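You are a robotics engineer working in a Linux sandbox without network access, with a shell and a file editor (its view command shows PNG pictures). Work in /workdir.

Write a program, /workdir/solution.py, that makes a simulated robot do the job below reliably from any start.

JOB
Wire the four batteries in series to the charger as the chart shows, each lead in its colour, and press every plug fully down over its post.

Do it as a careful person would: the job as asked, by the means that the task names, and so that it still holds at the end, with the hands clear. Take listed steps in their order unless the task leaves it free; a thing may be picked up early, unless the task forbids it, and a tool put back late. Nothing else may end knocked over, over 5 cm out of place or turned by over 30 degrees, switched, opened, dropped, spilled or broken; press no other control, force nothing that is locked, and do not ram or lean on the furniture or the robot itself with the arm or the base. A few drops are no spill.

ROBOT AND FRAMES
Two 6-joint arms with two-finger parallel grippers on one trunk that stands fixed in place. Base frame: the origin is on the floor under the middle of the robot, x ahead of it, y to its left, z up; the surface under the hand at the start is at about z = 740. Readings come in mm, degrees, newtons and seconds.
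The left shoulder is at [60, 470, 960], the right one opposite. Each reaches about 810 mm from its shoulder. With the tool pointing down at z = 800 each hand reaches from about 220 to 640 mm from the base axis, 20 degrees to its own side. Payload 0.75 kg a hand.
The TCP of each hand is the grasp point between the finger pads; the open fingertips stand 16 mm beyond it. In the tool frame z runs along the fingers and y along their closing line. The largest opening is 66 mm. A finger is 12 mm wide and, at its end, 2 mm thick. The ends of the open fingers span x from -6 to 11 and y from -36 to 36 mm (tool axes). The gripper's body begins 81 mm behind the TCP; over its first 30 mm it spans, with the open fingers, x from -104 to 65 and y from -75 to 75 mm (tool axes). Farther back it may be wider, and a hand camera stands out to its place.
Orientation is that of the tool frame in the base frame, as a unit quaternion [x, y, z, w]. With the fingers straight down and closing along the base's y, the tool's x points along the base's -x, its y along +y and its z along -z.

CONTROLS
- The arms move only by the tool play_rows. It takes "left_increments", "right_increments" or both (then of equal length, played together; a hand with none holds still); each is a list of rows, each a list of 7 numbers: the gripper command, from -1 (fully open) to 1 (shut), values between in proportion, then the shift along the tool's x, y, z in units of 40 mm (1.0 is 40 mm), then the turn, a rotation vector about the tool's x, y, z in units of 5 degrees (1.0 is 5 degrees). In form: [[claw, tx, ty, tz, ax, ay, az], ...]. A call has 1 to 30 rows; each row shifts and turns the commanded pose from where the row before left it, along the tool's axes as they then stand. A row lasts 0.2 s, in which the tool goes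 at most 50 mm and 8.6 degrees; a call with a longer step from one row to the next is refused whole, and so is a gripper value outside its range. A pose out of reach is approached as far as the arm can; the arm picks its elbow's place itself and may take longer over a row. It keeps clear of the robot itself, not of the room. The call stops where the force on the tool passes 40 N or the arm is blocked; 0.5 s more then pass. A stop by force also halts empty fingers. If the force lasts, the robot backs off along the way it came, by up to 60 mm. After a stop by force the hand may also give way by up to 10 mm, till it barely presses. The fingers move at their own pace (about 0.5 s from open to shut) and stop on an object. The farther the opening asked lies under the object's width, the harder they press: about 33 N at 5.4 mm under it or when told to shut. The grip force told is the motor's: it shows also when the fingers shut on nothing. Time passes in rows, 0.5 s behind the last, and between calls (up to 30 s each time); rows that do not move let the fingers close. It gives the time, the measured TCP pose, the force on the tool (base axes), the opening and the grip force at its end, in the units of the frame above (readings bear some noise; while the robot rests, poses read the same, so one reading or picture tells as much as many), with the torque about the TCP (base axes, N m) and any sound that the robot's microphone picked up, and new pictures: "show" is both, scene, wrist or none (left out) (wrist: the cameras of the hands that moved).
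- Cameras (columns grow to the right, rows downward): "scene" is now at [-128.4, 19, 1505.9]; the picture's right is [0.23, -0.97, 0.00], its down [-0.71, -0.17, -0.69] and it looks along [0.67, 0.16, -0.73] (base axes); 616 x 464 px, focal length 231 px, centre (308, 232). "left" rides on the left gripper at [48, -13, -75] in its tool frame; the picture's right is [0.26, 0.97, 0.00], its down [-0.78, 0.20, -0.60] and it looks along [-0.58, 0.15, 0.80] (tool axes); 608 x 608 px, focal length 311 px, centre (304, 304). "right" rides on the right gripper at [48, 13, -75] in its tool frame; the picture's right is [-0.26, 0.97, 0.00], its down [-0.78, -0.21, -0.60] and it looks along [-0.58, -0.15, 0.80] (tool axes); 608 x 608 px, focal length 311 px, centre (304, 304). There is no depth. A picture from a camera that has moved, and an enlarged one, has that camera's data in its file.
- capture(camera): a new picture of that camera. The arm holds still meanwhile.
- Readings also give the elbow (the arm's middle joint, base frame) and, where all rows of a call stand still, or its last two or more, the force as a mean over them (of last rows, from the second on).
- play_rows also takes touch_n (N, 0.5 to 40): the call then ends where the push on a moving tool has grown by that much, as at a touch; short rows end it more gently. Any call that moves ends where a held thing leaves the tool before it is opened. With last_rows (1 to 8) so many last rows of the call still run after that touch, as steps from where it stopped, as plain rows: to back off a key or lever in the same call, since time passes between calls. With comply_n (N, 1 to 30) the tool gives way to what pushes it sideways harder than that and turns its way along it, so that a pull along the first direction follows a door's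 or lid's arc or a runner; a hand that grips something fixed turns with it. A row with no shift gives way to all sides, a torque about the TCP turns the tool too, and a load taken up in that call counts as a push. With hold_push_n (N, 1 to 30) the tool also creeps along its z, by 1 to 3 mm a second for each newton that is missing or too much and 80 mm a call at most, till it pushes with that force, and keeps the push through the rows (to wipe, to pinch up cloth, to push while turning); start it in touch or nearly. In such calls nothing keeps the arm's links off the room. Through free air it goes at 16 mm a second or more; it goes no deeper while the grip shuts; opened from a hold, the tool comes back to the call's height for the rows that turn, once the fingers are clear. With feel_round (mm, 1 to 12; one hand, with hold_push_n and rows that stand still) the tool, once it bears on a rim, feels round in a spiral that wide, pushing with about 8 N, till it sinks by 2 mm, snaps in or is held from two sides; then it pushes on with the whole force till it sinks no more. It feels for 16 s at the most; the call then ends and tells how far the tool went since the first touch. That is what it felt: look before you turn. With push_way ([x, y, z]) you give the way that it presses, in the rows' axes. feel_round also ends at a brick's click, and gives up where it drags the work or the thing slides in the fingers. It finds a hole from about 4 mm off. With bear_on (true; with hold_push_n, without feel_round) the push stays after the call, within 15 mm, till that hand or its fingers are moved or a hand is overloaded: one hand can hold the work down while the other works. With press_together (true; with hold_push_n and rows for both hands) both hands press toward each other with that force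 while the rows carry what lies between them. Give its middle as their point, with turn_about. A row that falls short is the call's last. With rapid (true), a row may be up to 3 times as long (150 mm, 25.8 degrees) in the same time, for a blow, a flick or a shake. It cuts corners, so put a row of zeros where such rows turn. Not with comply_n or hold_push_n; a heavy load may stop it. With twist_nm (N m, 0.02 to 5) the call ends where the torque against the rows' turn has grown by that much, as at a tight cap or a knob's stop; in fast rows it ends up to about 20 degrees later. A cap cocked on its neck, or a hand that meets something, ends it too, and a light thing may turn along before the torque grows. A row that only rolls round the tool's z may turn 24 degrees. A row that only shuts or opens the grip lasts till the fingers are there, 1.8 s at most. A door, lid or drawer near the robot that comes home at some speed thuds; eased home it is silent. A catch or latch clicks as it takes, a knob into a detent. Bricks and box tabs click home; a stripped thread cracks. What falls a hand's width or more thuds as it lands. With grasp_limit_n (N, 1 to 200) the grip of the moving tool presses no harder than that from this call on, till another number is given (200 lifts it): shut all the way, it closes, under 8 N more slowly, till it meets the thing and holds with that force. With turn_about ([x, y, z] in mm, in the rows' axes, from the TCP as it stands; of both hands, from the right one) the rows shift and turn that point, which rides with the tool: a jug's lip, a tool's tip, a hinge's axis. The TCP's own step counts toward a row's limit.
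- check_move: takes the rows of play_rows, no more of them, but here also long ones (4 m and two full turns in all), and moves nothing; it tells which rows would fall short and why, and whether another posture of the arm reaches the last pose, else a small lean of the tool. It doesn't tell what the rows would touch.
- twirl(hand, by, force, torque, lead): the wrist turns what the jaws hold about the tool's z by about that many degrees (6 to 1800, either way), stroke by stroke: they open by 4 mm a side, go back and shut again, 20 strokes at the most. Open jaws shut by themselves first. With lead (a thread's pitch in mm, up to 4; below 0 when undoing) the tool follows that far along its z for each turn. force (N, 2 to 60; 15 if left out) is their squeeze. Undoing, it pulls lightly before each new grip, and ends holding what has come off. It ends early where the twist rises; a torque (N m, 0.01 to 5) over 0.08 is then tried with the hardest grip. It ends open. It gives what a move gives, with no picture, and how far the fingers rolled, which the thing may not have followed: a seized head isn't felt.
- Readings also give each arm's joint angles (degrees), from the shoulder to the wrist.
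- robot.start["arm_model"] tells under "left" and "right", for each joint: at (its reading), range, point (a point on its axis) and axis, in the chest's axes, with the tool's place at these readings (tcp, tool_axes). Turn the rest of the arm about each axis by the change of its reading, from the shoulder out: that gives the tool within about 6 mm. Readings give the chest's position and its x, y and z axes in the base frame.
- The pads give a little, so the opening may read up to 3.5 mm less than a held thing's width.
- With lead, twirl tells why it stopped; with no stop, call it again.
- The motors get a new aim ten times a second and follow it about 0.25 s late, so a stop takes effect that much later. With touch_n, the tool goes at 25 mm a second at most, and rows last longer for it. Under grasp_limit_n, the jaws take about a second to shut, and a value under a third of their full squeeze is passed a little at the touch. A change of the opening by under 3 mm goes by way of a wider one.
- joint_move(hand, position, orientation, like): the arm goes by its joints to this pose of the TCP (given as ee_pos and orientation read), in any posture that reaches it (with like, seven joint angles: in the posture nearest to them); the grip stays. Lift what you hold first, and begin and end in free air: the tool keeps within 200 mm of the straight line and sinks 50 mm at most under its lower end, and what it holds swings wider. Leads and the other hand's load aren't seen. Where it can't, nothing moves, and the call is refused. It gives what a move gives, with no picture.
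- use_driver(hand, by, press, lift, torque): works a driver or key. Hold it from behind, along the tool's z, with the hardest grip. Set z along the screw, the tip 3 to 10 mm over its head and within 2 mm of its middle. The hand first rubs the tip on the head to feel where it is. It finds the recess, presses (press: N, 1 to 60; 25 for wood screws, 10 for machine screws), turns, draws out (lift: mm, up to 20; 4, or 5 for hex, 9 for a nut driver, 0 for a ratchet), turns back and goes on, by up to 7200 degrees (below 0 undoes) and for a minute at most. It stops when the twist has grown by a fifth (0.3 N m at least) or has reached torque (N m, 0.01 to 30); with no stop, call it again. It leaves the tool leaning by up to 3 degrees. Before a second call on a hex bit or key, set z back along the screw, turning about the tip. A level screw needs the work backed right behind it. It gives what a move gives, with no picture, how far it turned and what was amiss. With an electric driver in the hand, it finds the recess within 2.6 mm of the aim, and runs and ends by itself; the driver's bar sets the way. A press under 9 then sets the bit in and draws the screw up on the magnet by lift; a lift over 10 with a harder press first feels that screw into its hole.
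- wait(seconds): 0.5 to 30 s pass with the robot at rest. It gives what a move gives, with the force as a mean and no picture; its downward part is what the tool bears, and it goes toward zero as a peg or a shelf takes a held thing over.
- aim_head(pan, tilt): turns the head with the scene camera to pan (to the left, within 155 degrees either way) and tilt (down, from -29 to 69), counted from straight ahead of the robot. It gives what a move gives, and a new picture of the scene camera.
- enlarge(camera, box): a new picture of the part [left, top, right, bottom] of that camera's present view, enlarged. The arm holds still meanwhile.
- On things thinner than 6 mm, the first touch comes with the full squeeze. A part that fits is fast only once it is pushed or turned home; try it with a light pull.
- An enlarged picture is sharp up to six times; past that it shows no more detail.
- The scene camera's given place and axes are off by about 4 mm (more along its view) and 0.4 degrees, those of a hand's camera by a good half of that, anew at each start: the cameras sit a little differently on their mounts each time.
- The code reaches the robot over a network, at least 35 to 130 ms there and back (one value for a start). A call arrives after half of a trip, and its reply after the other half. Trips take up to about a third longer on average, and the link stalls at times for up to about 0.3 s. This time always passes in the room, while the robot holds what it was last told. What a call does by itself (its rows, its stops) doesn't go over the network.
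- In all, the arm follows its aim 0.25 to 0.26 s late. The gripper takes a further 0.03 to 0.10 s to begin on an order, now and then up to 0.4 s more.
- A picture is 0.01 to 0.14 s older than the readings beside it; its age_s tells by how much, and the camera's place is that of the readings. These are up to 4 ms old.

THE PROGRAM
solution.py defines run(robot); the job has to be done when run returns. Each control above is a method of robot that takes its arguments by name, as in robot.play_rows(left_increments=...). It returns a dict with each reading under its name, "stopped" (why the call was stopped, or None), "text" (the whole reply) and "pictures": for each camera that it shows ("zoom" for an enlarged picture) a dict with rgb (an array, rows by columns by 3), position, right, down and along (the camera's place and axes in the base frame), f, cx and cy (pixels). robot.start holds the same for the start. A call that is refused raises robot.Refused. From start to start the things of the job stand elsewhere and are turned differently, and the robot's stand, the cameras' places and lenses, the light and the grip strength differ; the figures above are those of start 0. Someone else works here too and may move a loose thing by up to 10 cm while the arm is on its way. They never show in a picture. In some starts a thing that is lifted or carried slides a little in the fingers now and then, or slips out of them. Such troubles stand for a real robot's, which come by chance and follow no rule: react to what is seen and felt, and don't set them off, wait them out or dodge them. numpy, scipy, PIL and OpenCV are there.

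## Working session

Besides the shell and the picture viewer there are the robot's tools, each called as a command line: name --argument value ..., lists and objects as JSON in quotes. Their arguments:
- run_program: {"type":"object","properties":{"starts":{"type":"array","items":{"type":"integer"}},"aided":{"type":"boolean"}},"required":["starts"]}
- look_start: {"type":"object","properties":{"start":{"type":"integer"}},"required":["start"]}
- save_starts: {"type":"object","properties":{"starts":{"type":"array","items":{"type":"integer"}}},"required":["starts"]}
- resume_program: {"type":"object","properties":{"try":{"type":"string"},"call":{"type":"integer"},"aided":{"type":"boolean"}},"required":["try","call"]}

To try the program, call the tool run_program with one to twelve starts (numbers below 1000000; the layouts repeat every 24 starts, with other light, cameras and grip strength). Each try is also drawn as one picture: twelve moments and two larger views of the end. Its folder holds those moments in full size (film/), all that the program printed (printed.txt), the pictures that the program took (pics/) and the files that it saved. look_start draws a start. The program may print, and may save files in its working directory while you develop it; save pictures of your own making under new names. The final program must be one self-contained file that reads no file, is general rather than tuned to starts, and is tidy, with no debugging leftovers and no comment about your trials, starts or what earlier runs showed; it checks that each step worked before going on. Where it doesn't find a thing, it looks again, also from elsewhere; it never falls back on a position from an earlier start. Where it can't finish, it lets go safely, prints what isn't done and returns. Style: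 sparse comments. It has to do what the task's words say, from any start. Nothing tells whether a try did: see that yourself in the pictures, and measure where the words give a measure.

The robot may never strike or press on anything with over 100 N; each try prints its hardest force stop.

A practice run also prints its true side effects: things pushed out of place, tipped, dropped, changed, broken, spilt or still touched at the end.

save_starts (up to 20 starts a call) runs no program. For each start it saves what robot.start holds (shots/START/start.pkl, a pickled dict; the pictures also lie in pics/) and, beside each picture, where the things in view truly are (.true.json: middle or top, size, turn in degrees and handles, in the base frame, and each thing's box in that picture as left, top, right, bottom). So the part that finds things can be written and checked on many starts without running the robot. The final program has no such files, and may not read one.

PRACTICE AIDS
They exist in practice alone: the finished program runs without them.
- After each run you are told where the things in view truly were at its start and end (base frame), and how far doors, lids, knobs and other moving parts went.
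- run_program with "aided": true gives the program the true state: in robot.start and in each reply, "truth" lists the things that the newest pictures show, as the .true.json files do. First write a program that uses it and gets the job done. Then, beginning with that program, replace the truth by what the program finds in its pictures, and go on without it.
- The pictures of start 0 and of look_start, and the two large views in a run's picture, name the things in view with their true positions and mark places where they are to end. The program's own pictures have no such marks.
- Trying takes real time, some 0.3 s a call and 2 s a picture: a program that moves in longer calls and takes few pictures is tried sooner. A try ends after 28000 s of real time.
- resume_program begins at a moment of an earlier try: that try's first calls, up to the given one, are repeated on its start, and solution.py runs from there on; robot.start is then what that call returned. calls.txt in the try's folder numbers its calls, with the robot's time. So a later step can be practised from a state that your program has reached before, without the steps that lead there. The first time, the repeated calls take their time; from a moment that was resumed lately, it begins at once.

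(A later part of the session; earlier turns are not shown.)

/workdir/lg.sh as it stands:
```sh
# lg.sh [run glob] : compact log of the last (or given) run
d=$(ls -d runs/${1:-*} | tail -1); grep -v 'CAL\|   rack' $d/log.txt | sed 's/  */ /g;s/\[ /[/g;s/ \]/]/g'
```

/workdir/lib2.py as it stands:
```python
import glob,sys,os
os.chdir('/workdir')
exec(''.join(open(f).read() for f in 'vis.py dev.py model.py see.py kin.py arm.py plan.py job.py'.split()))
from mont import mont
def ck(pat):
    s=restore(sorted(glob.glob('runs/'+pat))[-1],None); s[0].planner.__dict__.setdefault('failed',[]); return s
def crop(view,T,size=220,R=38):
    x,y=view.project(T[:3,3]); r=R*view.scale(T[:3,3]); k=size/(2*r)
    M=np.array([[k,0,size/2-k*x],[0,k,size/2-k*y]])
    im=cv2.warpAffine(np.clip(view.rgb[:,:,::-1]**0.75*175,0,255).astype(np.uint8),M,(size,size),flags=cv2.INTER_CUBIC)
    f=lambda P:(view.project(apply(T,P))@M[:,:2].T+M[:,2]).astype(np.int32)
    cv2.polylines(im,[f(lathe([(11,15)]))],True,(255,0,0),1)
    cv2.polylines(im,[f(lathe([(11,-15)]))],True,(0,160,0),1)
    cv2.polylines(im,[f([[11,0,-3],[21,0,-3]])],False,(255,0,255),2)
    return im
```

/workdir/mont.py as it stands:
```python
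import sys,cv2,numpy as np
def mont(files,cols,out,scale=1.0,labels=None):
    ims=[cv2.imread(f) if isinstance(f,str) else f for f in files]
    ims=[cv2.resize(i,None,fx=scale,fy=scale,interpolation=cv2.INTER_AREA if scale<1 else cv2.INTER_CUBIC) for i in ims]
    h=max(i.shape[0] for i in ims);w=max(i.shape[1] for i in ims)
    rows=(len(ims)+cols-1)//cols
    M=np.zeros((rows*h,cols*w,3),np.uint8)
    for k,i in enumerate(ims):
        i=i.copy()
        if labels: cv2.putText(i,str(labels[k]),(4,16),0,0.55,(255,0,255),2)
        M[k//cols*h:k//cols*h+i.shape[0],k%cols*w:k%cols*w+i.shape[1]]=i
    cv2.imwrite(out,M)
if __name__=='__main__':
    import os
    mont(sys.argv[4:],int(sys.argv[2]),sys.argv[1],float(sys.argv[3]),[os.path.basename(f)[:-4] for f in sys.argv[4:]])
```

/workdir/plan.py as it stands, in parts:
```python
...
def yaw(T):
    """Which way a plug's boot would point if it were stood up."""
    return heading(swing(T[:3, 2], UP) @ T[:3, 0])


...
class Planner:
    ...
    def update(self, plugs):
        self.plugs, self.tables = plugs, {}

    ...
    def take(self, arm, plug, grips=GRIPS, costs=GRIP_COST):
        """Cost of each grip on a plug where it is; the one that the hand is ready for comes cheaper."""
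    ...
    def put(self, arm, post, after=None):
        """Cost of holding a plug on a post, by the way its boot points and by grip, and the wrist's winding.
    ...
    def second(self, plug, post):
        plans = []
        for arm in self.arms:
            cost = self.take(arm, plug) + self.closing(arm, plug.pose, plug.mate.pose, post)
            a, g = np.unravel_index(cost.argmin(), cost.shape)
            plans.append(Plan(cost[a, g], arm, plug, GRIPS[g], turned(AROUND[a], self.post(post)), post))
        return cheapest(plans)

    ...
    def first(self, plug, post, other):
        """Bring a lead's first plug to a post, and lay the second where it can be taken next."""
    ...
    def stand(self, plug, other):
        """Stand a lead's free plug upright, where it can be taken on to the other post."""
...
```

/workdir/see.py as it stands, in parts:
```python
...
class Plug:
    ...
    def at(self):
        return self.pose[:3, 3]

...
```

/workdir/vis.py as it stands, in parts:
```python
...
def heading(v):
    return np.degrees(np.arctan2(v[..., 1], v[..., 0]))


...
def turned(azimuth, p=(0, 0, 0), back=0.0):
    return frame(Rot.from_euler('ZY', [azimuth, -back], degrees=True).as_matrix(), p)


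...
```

View /workdir/viz/a.png

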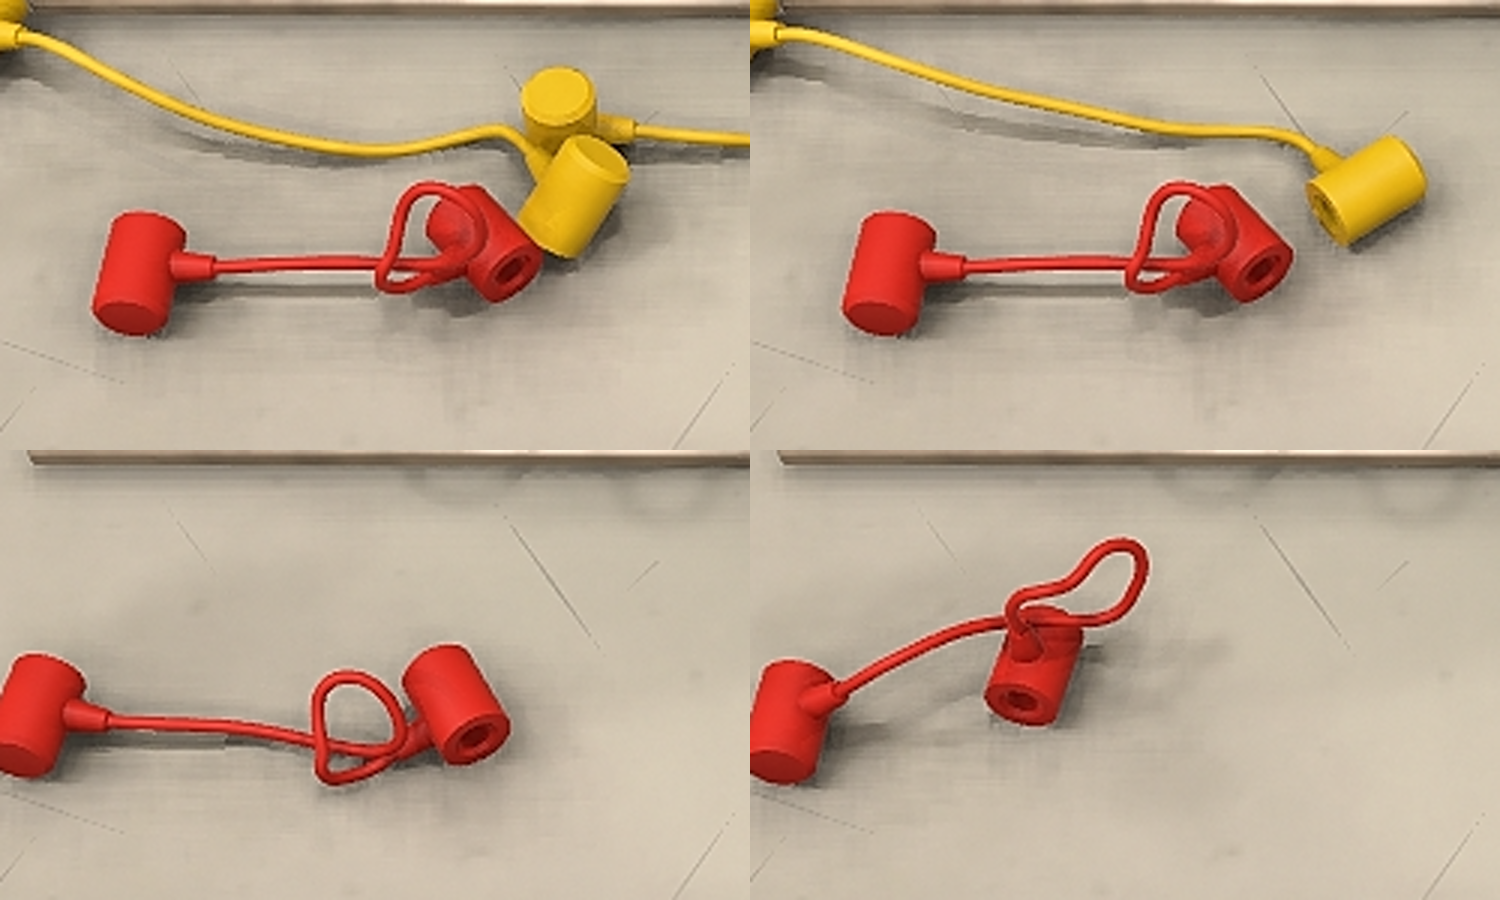

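```bash
cd /workdir && python3 - <<'E'
import cv2,numpy as np
from mont import mont
d='runs/052_start1001/'
f=cv2.imread(d+'film/01_45s.png'); print(f.shape)
h,w=f.shape[:2]
f=cv2.resize(f[int(h*.05):int(h*.65),int(w*.1):int(w*.55)],(608,608),interpolation=cv2.INTER_CUBIC)
mont([d+'pics/008_left.png',d+'pics/011_left.png',d+'pics/014_left.png',f],2,'viz/a.png',1.0)
E
for r in 043_start24 043_start27 043_start293 043_start41 043_start67 048_start48 048_start71; do echo $r; sh lg.sh $r | grep "CAUGHT" -A14 | grep "CAUGHT\|PLAN\|survey\|RETRY" | cut -c1-230 | head -4; done; ls runs | awk -F_ '{n=substr($2,6); if (n%24==17) print $0}'
```

```text
(400, 640, 3)
043_start24
 6 CAUGHT yellow [394.1 -46.6 755.1] yellow [6.1 -0.3]
 6 PLAN right yellow p[394.1 -46.6 755.1] tilt 1 boot -109/0 -> [345. -250. 756.] boot -90 lay -90 cost 5.8 grip az 70 tilt 30 [63. 67. 50. -32. 71. 117.]
 25 survey r[398 372]0.81/2~0.9 r[417 153]0.78/1~0.9 y[344 36]0.80/1~1.0 y[373 254]0.78/1~1.0 y[346 -246]0.78/9~0.9 y[396 105]0.78/1~1.0 y[416 -111]0.73/90~1.0 y[344 -463]0.61/1~0.9 b[351 -540]0.72/90~1.0 b[324 -414]0.46/90~1.0
 25 PLAN right black p[323.8 -414.3 751.] tilt 90 boot -87/53 -> [420. -300. 759.4] boot -86 lay -90 cost 14.3 grip az 42 tilt 90 [19. 27. 129. -17. 25. -147.]
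043_start27
 6 CAUGHT yellow [401.1 -28.1 755.2] yellow [8.7 0.9]
 6 PLAN right yellow p[401.1 -28.1 755.2] tilt 1 boot -87/0 -> [345. -350. 756.] boot 90 lay 90 cost 11.2 grip az 60 tilt 30 [63. 66. 51. -34. 67. 105.]
 27 survey r[523 367]0.79/3~0.9 r[426 171]0.77/1~0.9 y[380 87]0.79/1~0.4 y[315 150]0.79/1~1.0 y[325 -70]0.79/1~1.0 y[374 -133]0.70/90~1.0 y[363 -352]0.62/90~1.0 y[466 -98]0.59/90~0.4 b[413 -173]0.75/1~0.8 b[393 -391]0.74/1~0.8
 27 PLAN right black p[412.6 -172.6 755.2] tilt 1 boot -94/-0 -> 4 - boot -70 lay -115 cost 5.2 grip az 180 tilt 30 [29. 44. 99. 56. 30. -105.]
043_start293
 6 CAUGHT yellow [336.4 -288.1 755.6] black [-6.7 3.7]
 6 PLAN right black p[325.7 -378.8 755.6] tilt 3 boot 91/-3 -> [345. -450. 756.] boot 70 lay 70 cost 1.0 grip az 180 tilt 30 [39. 38. 114. -34. 53. 157.]
 27 survey r[470 408]0.79/4~0.9 r[406 198]0.79/3~0.9 y[334 260]0.79/3~0.9 y[340 -288]0.79/3~0.9 y[378 136]0.78/3~0.9 y[380 -72]0.77/2~0.9 y[424 -79]0.77/4~0.9 y[383 46]0.72/3~0.9 b[344 -452]0.79/4~0.8 b[443 -256]0.67/90~0.8
 27 PLAN right black p[344. -451.9 755.8] tilt 4 boot 66/3 -> 4 - boot -80 lay -125 cost 4.6 grip az 180 tilt 30 [19. 37. 113. -28. 51. 157.]
043_start41
 6 CAUGHT yellow [347.3 263.6 755.3] red [-9.5 -2.9]
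 6 PLAN left red p[326. 314.1 755.4] tilt 2 boot -76/-1 -> [445. 350. 756.] boot -110 lay -110 cost 0.8 grip az -0 tilt 35 [-12. 32. 133. -94. 28. 156.]
 26 survey r[448 349]0.80/3~0.9 r[381 138]0.74/1~0.9 y[387 -253]0.80/1~0.9 y[366 252]0.80/2~0.9 y[326 -42]0.79/0~0.9 y[417 -121]0.79/2~0.9 y[426 99]0.78/2~0.9 y[322 44]0.77/0~0.9 b[447 -447]0.79/3~0.8 b[437 -228]0.78/3~0.8
 26 PLAN right black p[447. -447.2 755.6] tilt 3 boot 89/-2 -> 4 - boot -70 lay -115 cost 5.2 grip az 180 tilt 30 [20. 46. 96. -42. 55. 139.]
043_start67
 6 CAUGHT red [324.3 91.5 755.1] yellow [0.6 -0.6]
 6 PLAN left red p[324.3 91.5 755.1] tilt 1 boot 80/0 -> [345. 450. 756.] boot -70 lay -70 cost 4.5 grip az 130 tilt 30 [-44. 55. 75. -31. 63. 126.]
 27 survey r[350 452]0.81/5~0.9 r[417 244]0.78/1~0.9 y[492 -336]0.79/2~0.9 y[401 117]0.79/1~0.9 y[418 -102]0.79/1~0.9 y[360 -161]0.79/0~0.9 y[384 202]0.71/90~1.0 y[308 84]0.66/90~1.0 b[452 -442]0.79/3~0.9 b[422 -225]0.76/2~0.9
 27 PLAN right black p[422.5 -225.1 755.3] tilt 2 boot -83/1 -> charger - boot 170 lay -145 cost 8.8 grip az -140 tilt 30 [21. 51. 80. 30. 65. -131.]
048_start48
 6 CAUGHT yellow [408.5 -56.7 755.3] yellow [4.7 -1.2] 2
 6 PLAN right black p[415.1 -311.7 755.4] tilt 2 boot 111/-2 -> 4 - boot -80 lay -125 cost 4.7 grip az 180 tilt 30 [42. 46. 96. -39. 52. 143.]
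 70 CAUGHT yellow [408.6 -56.7 755.3] yellow [4.8 -1.2] 0
 70 PLAN right yellow p[408.6 -56.7 755.3] tilt 2 boot -108/-0 -> [345. -50. 756.] boot -90 lay -90 cost 3.3 grip az 70 tilt 30 [63. 65. 52. -33. 68. 118.]
048_start71
 6 CAUGHT yellow [379.7 -159.7 755.1] black [2.1 -2.9] 0
 6 PLAN right yellow p[379.7 -159.7 755.1] tilt 1 boot -60/0 -> [420. -400. 756.] boot 90 lay 90 cost 3.4 grip az 40 tilt 30 [59. 44. 96. -48. 42. 115.]
 26 survey r[457 401]0.79/2~0.9 r[418 185]0.75/1~0.9 y[427 -398]0.81/2~1.0 y[431 -84]0.79/1~1.0 y[443 -178]0.79/1~1.0 y[448 135]0.79/2~1.0 y[488 315]0.78/3~0.9 y[370 130]0.77/1~0.9 b[356 -312]0.76/2~0.9 b[419 -123]0.69/90~0.9
 26 PLAN right black p[355.7 -312.4 755.3] tilt 2 boot 72/-0 -> 4 - boot -110 lay -155 cost 6.0 grip az -170 tilt 30 [42. 45. 98. -24. 61. 155.]
035_start65
036_start89
037_start89
038_start113
039_start137
040_start161
040_start185
042_start161
043_start41
051_start1001
052_start1001
```

View /workdir/viz/a.png

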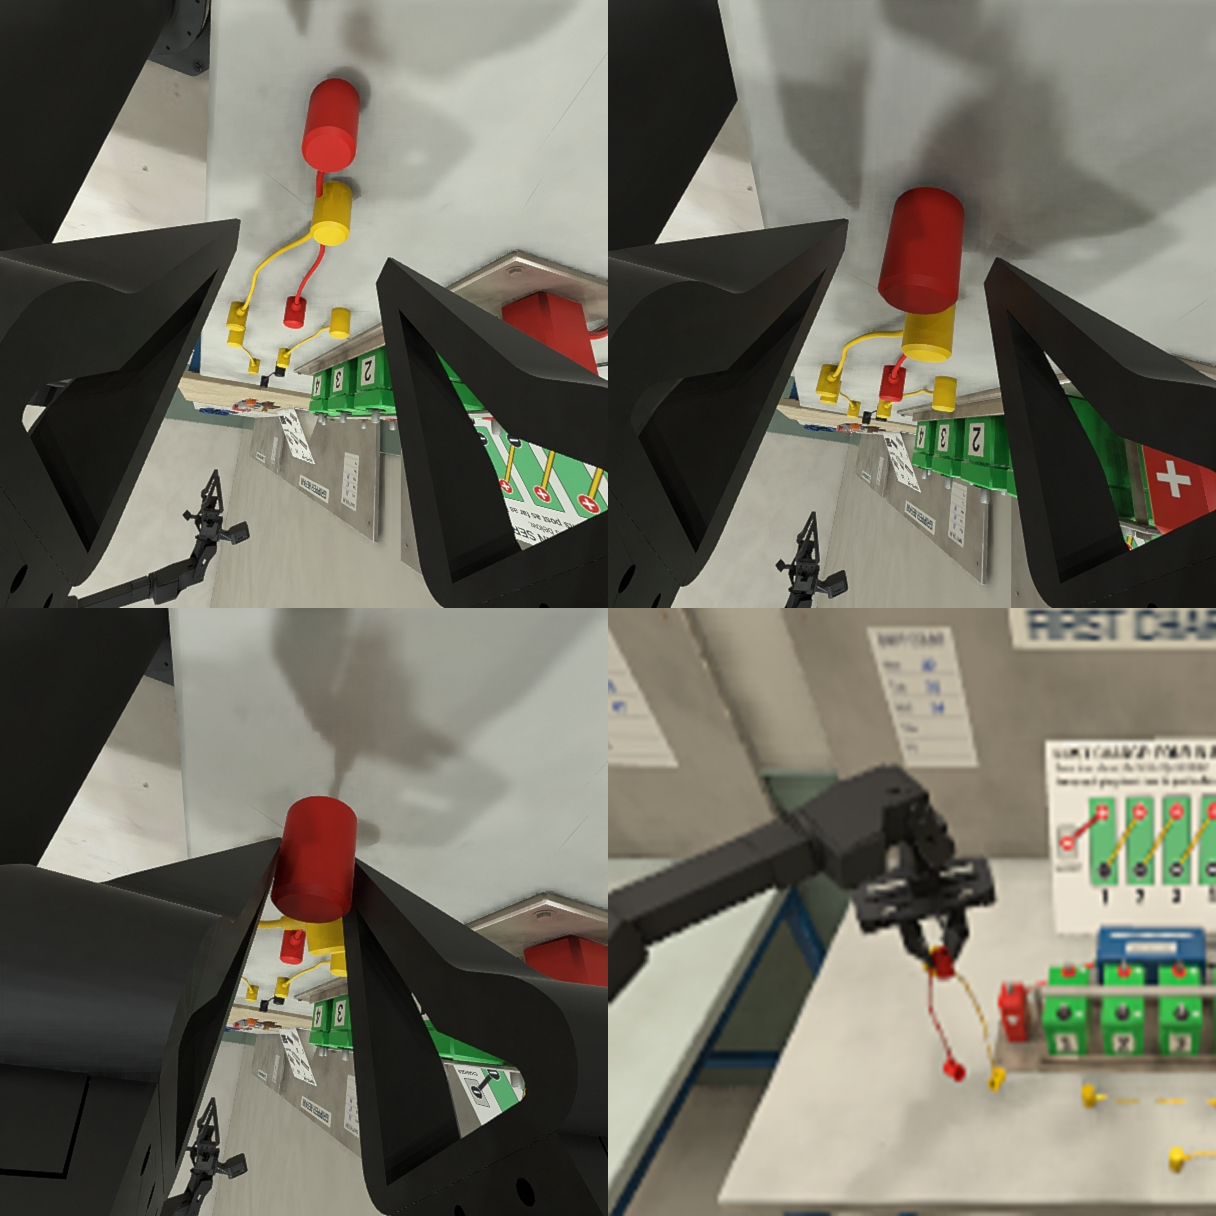

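```bash
cd /workdir && python3 - <<'E'
L=[l.split() for l in open('runs/051_start1001/calls.txt')]
t=[float(l[1]) for l in L]
import numpy as np
ends=[i for i,l in enumerate(L) if l[3]=='enlarge'][2::3]
for a,b in zip(ends,ends[1:]):
    print(a+1,'%.0f'%t[a],' '.join('%.1f'%(t[i]-t[i-1]) for i in range(a+1,b-2)))
E
sed -n 391,404p runs/052_start1001/calls.txt | tr '\n' ';'; sed -n 445,464p runs/052_start1001/calls.txt | tr '\n' ';'
```

```text
6 11 21.2 2.2 1.5 1.8 1.9 1.9 2.4 1.8 2.3 6.9 6.7 2.0 1.5 1.7 1.7 1.6 6.8 1.0
27 78 21.7 0.8 3.1 1.6 1.7 1.9 6.8 6.7 3.4 2.2 1.6 1.4 1.6 1.9 1.2 1.3 1.3 1.0 1.1 1.6 1.6 1.8 1.7 1.3 1.0 1.1 0.9 1.2 1.3 6.7 1.2
61 163 9.9 2.4 1.5 1.8 1.8 6.8 1.5 3.4 1.7 1.7 7.1 4.8 1.7 1.6 4.9
79 216 9.7 2.3 1.6 1.7 1.9 6.8 1.6 2.6 1.5 1.7 1.7 1.7 1.3 1.6 1.6 1.2 1.3 1.1 1.8 1.5 1.6 1.9 1.2 1.3 1.2 0.9 1.3 1.2 5.1
111 278 13.9 1.2 2.4 1.6 1.7 1.9 6.8 6.7 1.8 2.1 1.3 1.4 1.7 1.5 1.2 1.3 1.2 1.3 1.0 1.7 1.6 1.7 1.5 1.3 1.2 1.3 1.2 0.9 1.4 1.3 5.5
145 351 9.7 2.3 1.5 1.4 1.2 1.8 1.9 6.8 3.6 2.2 1.3 1.4 1.6 1.2 1.2 1.4 1.3 1.3 1.2 1.3 1.1 1.6 1.7 1.6 1.7 1.1 1.3 1.0 1.1 0.8 1.4 1.2 5.0
181 418 11.1 2.3 1.5 1.8 1.8 6.8 2.6 1.9 1.3 1.3 1.6 1.5 1.2 1.3 1.0 1.1 1.6 1.9 1.3 1.7 2.1 1.3 1.0 1.1 0.8 1.5 1.2 5.1
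212 479 8.9 2.3 1.5 1.8 1.8 6.8 2.4 2.2 1.3 1.2 1.6 1.2 1.5 1.6 1.4 1.3 1.2 1.1 1.6 1.7 1.2 1.7 2.1 1.0 1.1 1.0 0.8 1.5 1.2 5.2
245 540 17.2 2.2 1.5 1.2 1.7 1.9 6.9 6.7 4.4 1.2 1.5 2.1 1.6 6.7 1.7
263 599 14.6 5.0 1.5 1.7 6.7 4.4
272 634 15.7 1.7 1.6 1.2 1.7 1.9 2.0 2.2 2.1 2.2 6.7 4.7 1.2 1.5 1.6 1.7 5.3
292 689 9.9 2.4 1.6 1.7 1.9 6.8 6.8 0.8 1.3 1.5 1.7 1.6 6.5
308 734 13.9 0.8 2.4 1.6 1.1 1.2 1.7 1.9 6.7 6.7 2.0 2.1 1.7 1.5 1.6 1.5 1.2 1.3 1.0 2.5 1.6 1.7 2.2 1.2 1.2 1.0 0.8 1.4 1.3 4.8
341 806 14.7 2.2 1.7 1.2 1.3 1.8 1.9 1.8 6.8 5.6 2.1 1.6 1.3 1.7 1.7 1.2 1.2 1.3 1.3 1.0 2.1 1.6 1.7 2.0 1.0 1.1 1.0 1.0 0.9 1.3 1.2 6.7 1.4
377 883 16.6 1.1 2.1 1.7 1.9 1.8 1.9 6.8 6.2 2.0 1.5 1.5 1.5 1.5 1.2 1.3 1.2 1.3 1.1 1.6 1.7 1.6 2.0 1.0 1.3 1.2 1.3 0.9 1.2 1.3 4.4
411 957 14.1 2.1 1.9 1.3 2.1 1.9 1.8 6.8 3.2 1.9 1.2 1.2 1.4 1.4 1.3 1.2 1.3 1.3 1.2 1.6 1.7 1.7 1.7 1.3 1.2 1.3 1.2 0.9 1.2 1.3 5.3
445 1027 15.4 2.0 1.9 1.8 1.8 1.9 6.8 5.5 1.9 1.5 1.2 1.5 1.4 1.3 1.2 1.3 1.0 2.6 1.7 1.6 1.8 1.1 1.2 1.1 1.0 0.9 1.4 1.2 4.7
477 1097 15.0 2.2 1.8 1.9 1.8 1.9 6.7 5.1 1.9 1.5 1.4 1.5 1.4 1.3 1.4 1.2 1.1 1.0 2.5 1.7 1.2 1.7 2.2 1.2 1.1 1.0 0.9 1.3 1.2 4.5
510 1168 14.7 2.1 1.6 1.9 1.9 1.8 6.8 6.5 1.9 1.4 1.4 1.5 1.6 1.2 1.3 1.2 1.2 1.1 2.5 1.6 1.3 1.6 2.2 1.0 1.3 1.2 0.8 1.3 1.3 6.7 1.2
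544 1244 16.4 1.0 2.1 1.7 2.0 1.8 1.9 6.8 6.6 1.1 2.1 1.5 1.2 1.3 1.4 1.3 1.3 1.0 1.0 1.7 1.6 1.7 1.9 1.3 1.1 1.1 0.9 1.2 1.2 5.1
577 1316 14.3 2.1 1.9 1.3 1.8 1.9 1.8 6.8 2.2 1.9 1.3 1.2 1.5 1.4 1.3 1.2 1.3 1.0 1.1 1.6 1.7 1.7 1.9 1.2 1.1 1.0 0.9 1.2 1.3 5.3
610 1383 15.4 2.0 1.7 1.8 1.8 1.9 6.8 6.0 1.9 1.6 1.2 1.5 1.5 1.3 1.1 2.1 1.6 1.3 1.6 2.4 1.1 1.0 1.1 1.1 0.8 1.3 1.3 4.8
641 1452 19.0 2.0 1.7 2.0 1.8 1.9 6.7 5.7 1.9 1.7 1.5 1.5 1.5 1.2 1.3 1.1 1.6 1.7 1.6 2.1 1.2 1.3 1.0 1.1 0.8 1.5 1.2 4.7
672 1525 18.4 2.3 1.6 2.2 1.8 2.0 6.8 6.1 2.0 1.7 1.4 1.7 1.6 1.2 1.3 1.3 1.2 1.1 2.6 1.7 1.6 2.2 1.1 1.0 1.2 0.9 1.4 1.2 6.3
704 1602 21.1 1.1 2.2 1.9 1.9 1.8 1.9 7.1 5.9 2.0 1.6 1.3 1.4 1.6 1.3 1.2 1.3 1.1 1.6 1.7 1.6 1.9 1.3 1.2 1.1 0.8 1.5 1.2 4.5
736 1679 19.0 2.2 2.1 2.0 1.8 2.0 7.0 3.6 1.9 1.6 1.5 1.5 1.4 1.3 1.2 1.3 1.3 1.0 1.6 1.7 1.6 1.8 1.2 1.3 1.2 0.8 1.4 1.3 5.3
768 1752 24.4 2.2 1.8 1.9 1.9 1.8 6.8 6.7 0.8 1.9 1.3 1.6 1.4 1.6 1.2 1.3 1.3 1.0 1.7 1.6 1.3 1.6 2.8 1.0 1.1 1.2 1.1 1.1 0.8 1.4 1.3 6.7 1.3
804 1840 24.4 2.1 1.8 1.3 1.3 1.9 1.8 1.9 7.1 6.6 2.1 1.5 1.4 1.6 1.5 1.3 1.2 1.3 1.0 1.7 1.4 1.7 1.9 1.1 1.0 1.1 1.1 0.8 1.4 1.3 6.7 1.3
839 1926 20.8 2.2 1.7 1.3 1.3 2.3 1.8 1.9 6.9 5.9 2.0 1.4 1.6 1.9 1.4 1.5 1.6 1.6 1.3 1.3 1.3 1.0 1.1 2.1 1.6 1.3 1.6 2.4 1.1 1.0 1.1 1.3 1.0 0.9 1.5 1.2 5.4
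879 2015 27.0 2.1 1.9 1.4 1.9 1.9 1.8 7.0 6.6 2.2 1.6 1.7 1.6 1.6 1.3 1.2 1.3 1.1 1.6 1.5 1.8 2.0 1.3 1.0 1.1 0.8 1.3 1.3 5.7
911 2100 22.6 2.1 2.0 1.9 1.9 1.8 6.9 3.0 2.3 1.5 1.5 1.4 1.5 1.3 1.3 1.2 1.1 1.6 1.7 1.6 2.2 1.3 1.2 1.2 0.9 1.4 1.2 5.3
942 2175 22.2 2.4 1.7 2.1 1.8 1.9 6.8 2.6 2.0 1.6 1.6 1.7 1.6 1.2 1.3 1.3 1.0 1.6 1.7 2.1 2.0 1.1 1.1 1.0 1.0 0.9 1.4 1.3 4.5
391 820.8 s enlarge;392 824.8 s play_rows;393 828.7 s play_rows;394 832.6 s play_rows;395 836.5 s play_rows;396 846.1 s play_rows;397 848.0 s play_rows;398 850.0 s play_rows;399 851.7 s play_rows;400 852.8 s play_rows;401 854.0 s play_rows;402 855.8 s play_rows;403 857.6 s play_rows;404 859.5 s play_rows;445 949.3 s enlarge;446 953.4 s play_rows;447 957.4 s play_rows;448 961.3 s play_rows;449 965.2 s play_rows;450 971.8 s play_rows;451 973.8 s play_rows;452 975.6 s play_rows;453 976.9 s play_rows;454 978.0 s play_rows;455 979.2 s play_rows;456 980.9 s play_rows;457 982.8 s play_rows;458 984.6 s play_rows;459 991.4 s play_rows;460 995.3 s play_rows;461 997.3 s play_rows;462 998.8 s play_rows;463 1000.0 s play_rows;464 1001.8 s play_rows;
```

```bash
cd /workdir && cat > t50.py <<'E'
exec(open('lib2.py').read())
def log(*a): print(*a)
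job=ck('052_start1001/ck_0301_plan.pkl')[0]
pl=job.planner
print([ (p.colour,p.at.round(),p.post) for p in job.plugs])
off=job.home['1 -'].at-[509,132,850]; print(off)
anchor=job.home['1 -']; free=anchor.mate
reds=[p for p in job.plugs if p.colour=='red']
reds[0].pose=turned(-72,np.array([345,292,755])+off); reds[1].pose=turned(133,np.array([420,111,755])+off)
reds[0].cable=reds[1].cable=np.linspace(reds[0].at,reds[1].at,37)
anchor.pose=turned(-179,anchor.at)
free.pose=turned(52,np.array([416,17,755])+off)
pl.update(job.plugs)
print('second',pl.second(free,'2 +').cost,'stand',pl.stand(free,'2 +').cost)
for i in range(8):
    p=pl.first(anchor,'1 -','2 +'); print('first',p.cost,p.arm.side,yaw(p.goal),heading(p.landing-p.goal[:3,3]))
    pl.laid['1 -'].append(heading(p.landing-p.goal[:3,3]))
for arm in job.arms: print(arm.side, pl.put(arm,'2 +')[0].min(), pl.take(arm,free).min())
E
python3 t50.py
```

```text
[('black', array([ 518., -149.,  850.]), '4 -'), ('black', array([ 561., -242.,  850.]), 'charger -'), ('yellow', array([518., -54., 850.]), '3 -'), ('yellow', array([ 602., -149.,  850.]), '4 +'), ('yellow', array([518.,  41., 850.]), '2 -'), ('yellow', array([602., -54., 850.]), '3 +'), ('yellow', array([518., 136., 850.]), '1 -'), ('red', array([388., 247., 751.]), None), ('red', array([393., 125., 751.]), None), ('yellow', array([397.,  41., 751.]), None)]
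[9.1 3.7 0. ]
second 7.601058466559556 stand 4.710088421238623
first 8.645430038969721 left -180.0 -135.0
first 8.992347592317925 left 70.0 115.0
first 9.320357643931 left -119.99999999999999 -165.0
first 9.661573214872485 left 130.0 85.0
first 11.958174526451245 left -170.0 -125.00000000000001
first 12.804710658343385 left 80.0 125.00000000000001
first 12.806615720129736 left -150.0 165.0
first 13.320357643931 left -119.99999999999999 -165.0
left 0.0 0.7146583229199572
right 3.196172785465622 0.051652892561983466
```

```bash
cd /workdir && for r in 035_start65 036_start89 037_start89 038_start113 039_start137 040_start161 040_start185 042_start161; do echo "== $r: $(tail -2 runs/$r/printed.txt | tr '\n' '|' | cut -c1-150)"; grep " survey\|PLAN\|RETRY" runs/$r/log.txt | sed 's/  */ /g;s/\[ /[/g' | sed -E 's/ b\[[^ ]* [^ ]*//g; s/tilt [0-9]+ boot [-0-9/]+ //; s/grip az.*//; s/0\.[0-9]+\///g' | awk '/survey/{s=$0; sub(/^ *[0-9]+ survey/,"",s); last=s; next} /PLAN left|RETRY/{print substr(last,1,110); print "   ", substr($0,1,110)}' | head -12; done; python3 - <<'E'
import cv2,numpy as np
f=cv2.imread('/workdir/runs/051_start1001/film.png')
c=[cv2.resize(f[y+60:y+135,x+95:x+215],None,fx=4,fy=4,interpolation=cv2.INTER_CUBIC) for y in (0,200,400) for x in (0,320,640,960)]
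c[0]=cv2.resize(f[750:850,200:360],(480,300),interpolation=cv2.INTER_CUBIC)
cv2.imwrite('/workdir/viz/a.png',np.vstack([np.hstack(c[i:i+3]) for i in range(0,12,3)]))
E
```

```text
== 035_start65: Starting the step anew: no way to take a yellow lead|Not done: no plug is known to be fully down on 1 -, 2 +, charger +, 1 +|
 r[326 309]1~0.8 r[374 95]1~0.8 y[418 -125]2~0.9 y[426 94]2~0.9 y[318 41]1~1.0 y[327 -47]0~1.0 y[388 -258]1~1.
     107 RETRY the rack is not in sight
 r[326 309]1~0.8 r[374 95]1~0.8 y[418 -125]2~0.9 y[327 -47]0~1.0 y[426 94]1~0.9 y[318 41]1~1.0 y[388 -258]1~1.
     133 RETRY the black plug did not stay on charger -
 r[326 309]1~0.8 r[373 95]1~0.8 y[418 -125]2~0.9 y[318 41]1~1.0 y[426 94]1~0.9 y[347 259]2~1.0
     293 PLAN left yellow p[347. 258.6 755.4] -> 2 - boot -90 lay -135 cost 9.0 
 r[417 -17]90~-0.0 r[456 91]43~-0.0 y[424 95]0~0.8 y[427 -124]2~0.8 y[414 -100]90~1.0
     338 PLAN left yellow p[507.2 38.6 850. ] -> 2 - boot -90 lay -135 cost 11.4 
 r[417 -18]90~0.5 r[451 93]49~0.5 y[424 95]0~0.8 y[430 -123]2~0.8 y[418 -93]90~1.0
     390 PLAN left yellow p[507.2 38.6 850. ] -> 2 - boot -110 lay -155 cost 13.3 
 r[420 -15]90~0.6 r[454 95]90~0.6 y[382 -60]90~0.6 y[464 -45]90~0.6
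     469 RETRY the right arm stopped: stopped in row 26 (right hand): the force on the tool passed its limit at 40
== 036_start89: Starting the step anew: no way to take a red lead|Not done: no plug is known to be fully down on charger +, 1 +|
 r[333 308]1~0.8 r[381 93]0~0.8 y[425 -127]1~1.0 y[334 -48]1~1.0 y[433 92]1~1.0 y[395 -259]2~1.0 y[326 39]0~1.
     46 RETRY the right arm stopped: stopped in row 8 (right hand): the held thing left the tool; the commanded po
 r[333 308]1~0.8 r[381 93]0~0.8 y[425 -127]1~1.0 y[433 92]1~1.0 y[326 39]0~1.0 y[354 257]3~1.0
     160 RETRY the right arm cannot go that way
 r[333 308]1~0.8 r[381 93]0~0.8 y[326 39]0~1.0 y[355 257]1~1.0 y[393 -46]90~1.0
     201 PLAN left yellow p[393.1 -46.1 751. ] -> 3 + boot -160 cost 6.5 
 r[333 308]1~0.8 r[381 93]0~0.8 y[326 39]0~1.0 y[355 257]1~1.0
     239 PLAN left yellow p[325.8 39.2 755.1] -> 1 - boot -170 lay -125 cost 6.3 
 r[415 91]90~0.1 r[403 -10]90~0.1 y[386 50]90~1.0
     274 PLAN left yellow p[386. 50.2 751. ] -> 2 + boot -170 cost 4.2 
 r[455 6]90~1.0 r[451 125]90~1.0
     308 RETRY no way to take a red lead
== 037_start89:                                            ~~~~~~~~~~~~~~~~~~~~~~^^^^^^|KeyError: 'left'|
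== 038_start113: 
== 039_start137: 
 r[336 311]1~0.9 r[382 97]1~0.9 y[327 43]0~1.0 y[426 -124]1~1.0 y[335 -45]0~1.0 y[435 96]1~1.0 y[395 -256]1~1.
     6 PLAN left yellow p[356.6 260.7 755.2] -> [356.6 260.7 755.2] boot -97 cost 3.0 
== 040_start161: 
 r[323 314]3~0.8 r[369 99]2~0.8 y[413 -121]4~0.9 y[314 46]2~0.9 y[383 -253]3~0.9 y[322 -42]2~0.9 y[422 98]4~0.
     6 PLAN left yellow p[343.8 263.3 755.5] -> [343.8 263.3 755.5] boot -97 cost 3.0 
== 040_start185: 
 r[339 309]1~0.8 r[386 95]1~0.8 y[430 -126]2~0.9 y[338 -47]1~1.0 y[399 -258]2~1.0 y[438 94]2~0.9 y[330 41]1~1.
     6 PLAN left yellow p[359.7 258.8 755.3] -> [359.7 258.8 755.3] boot -96 cost 3.0 
== 042_start161: 
 r[323 314]3~0.8 r[370 99]2~0.8 y[314 46]2~0.9 y[322 -42]2~0.9 y[413 -121]4~0.9 y[383 -253]3~0.9 y[422 98]4~0.
     6 PLAN left red p[322.9 313.9 755.5] -> [322.9 313.9 755.5] boot -76 cost 0.1 
```

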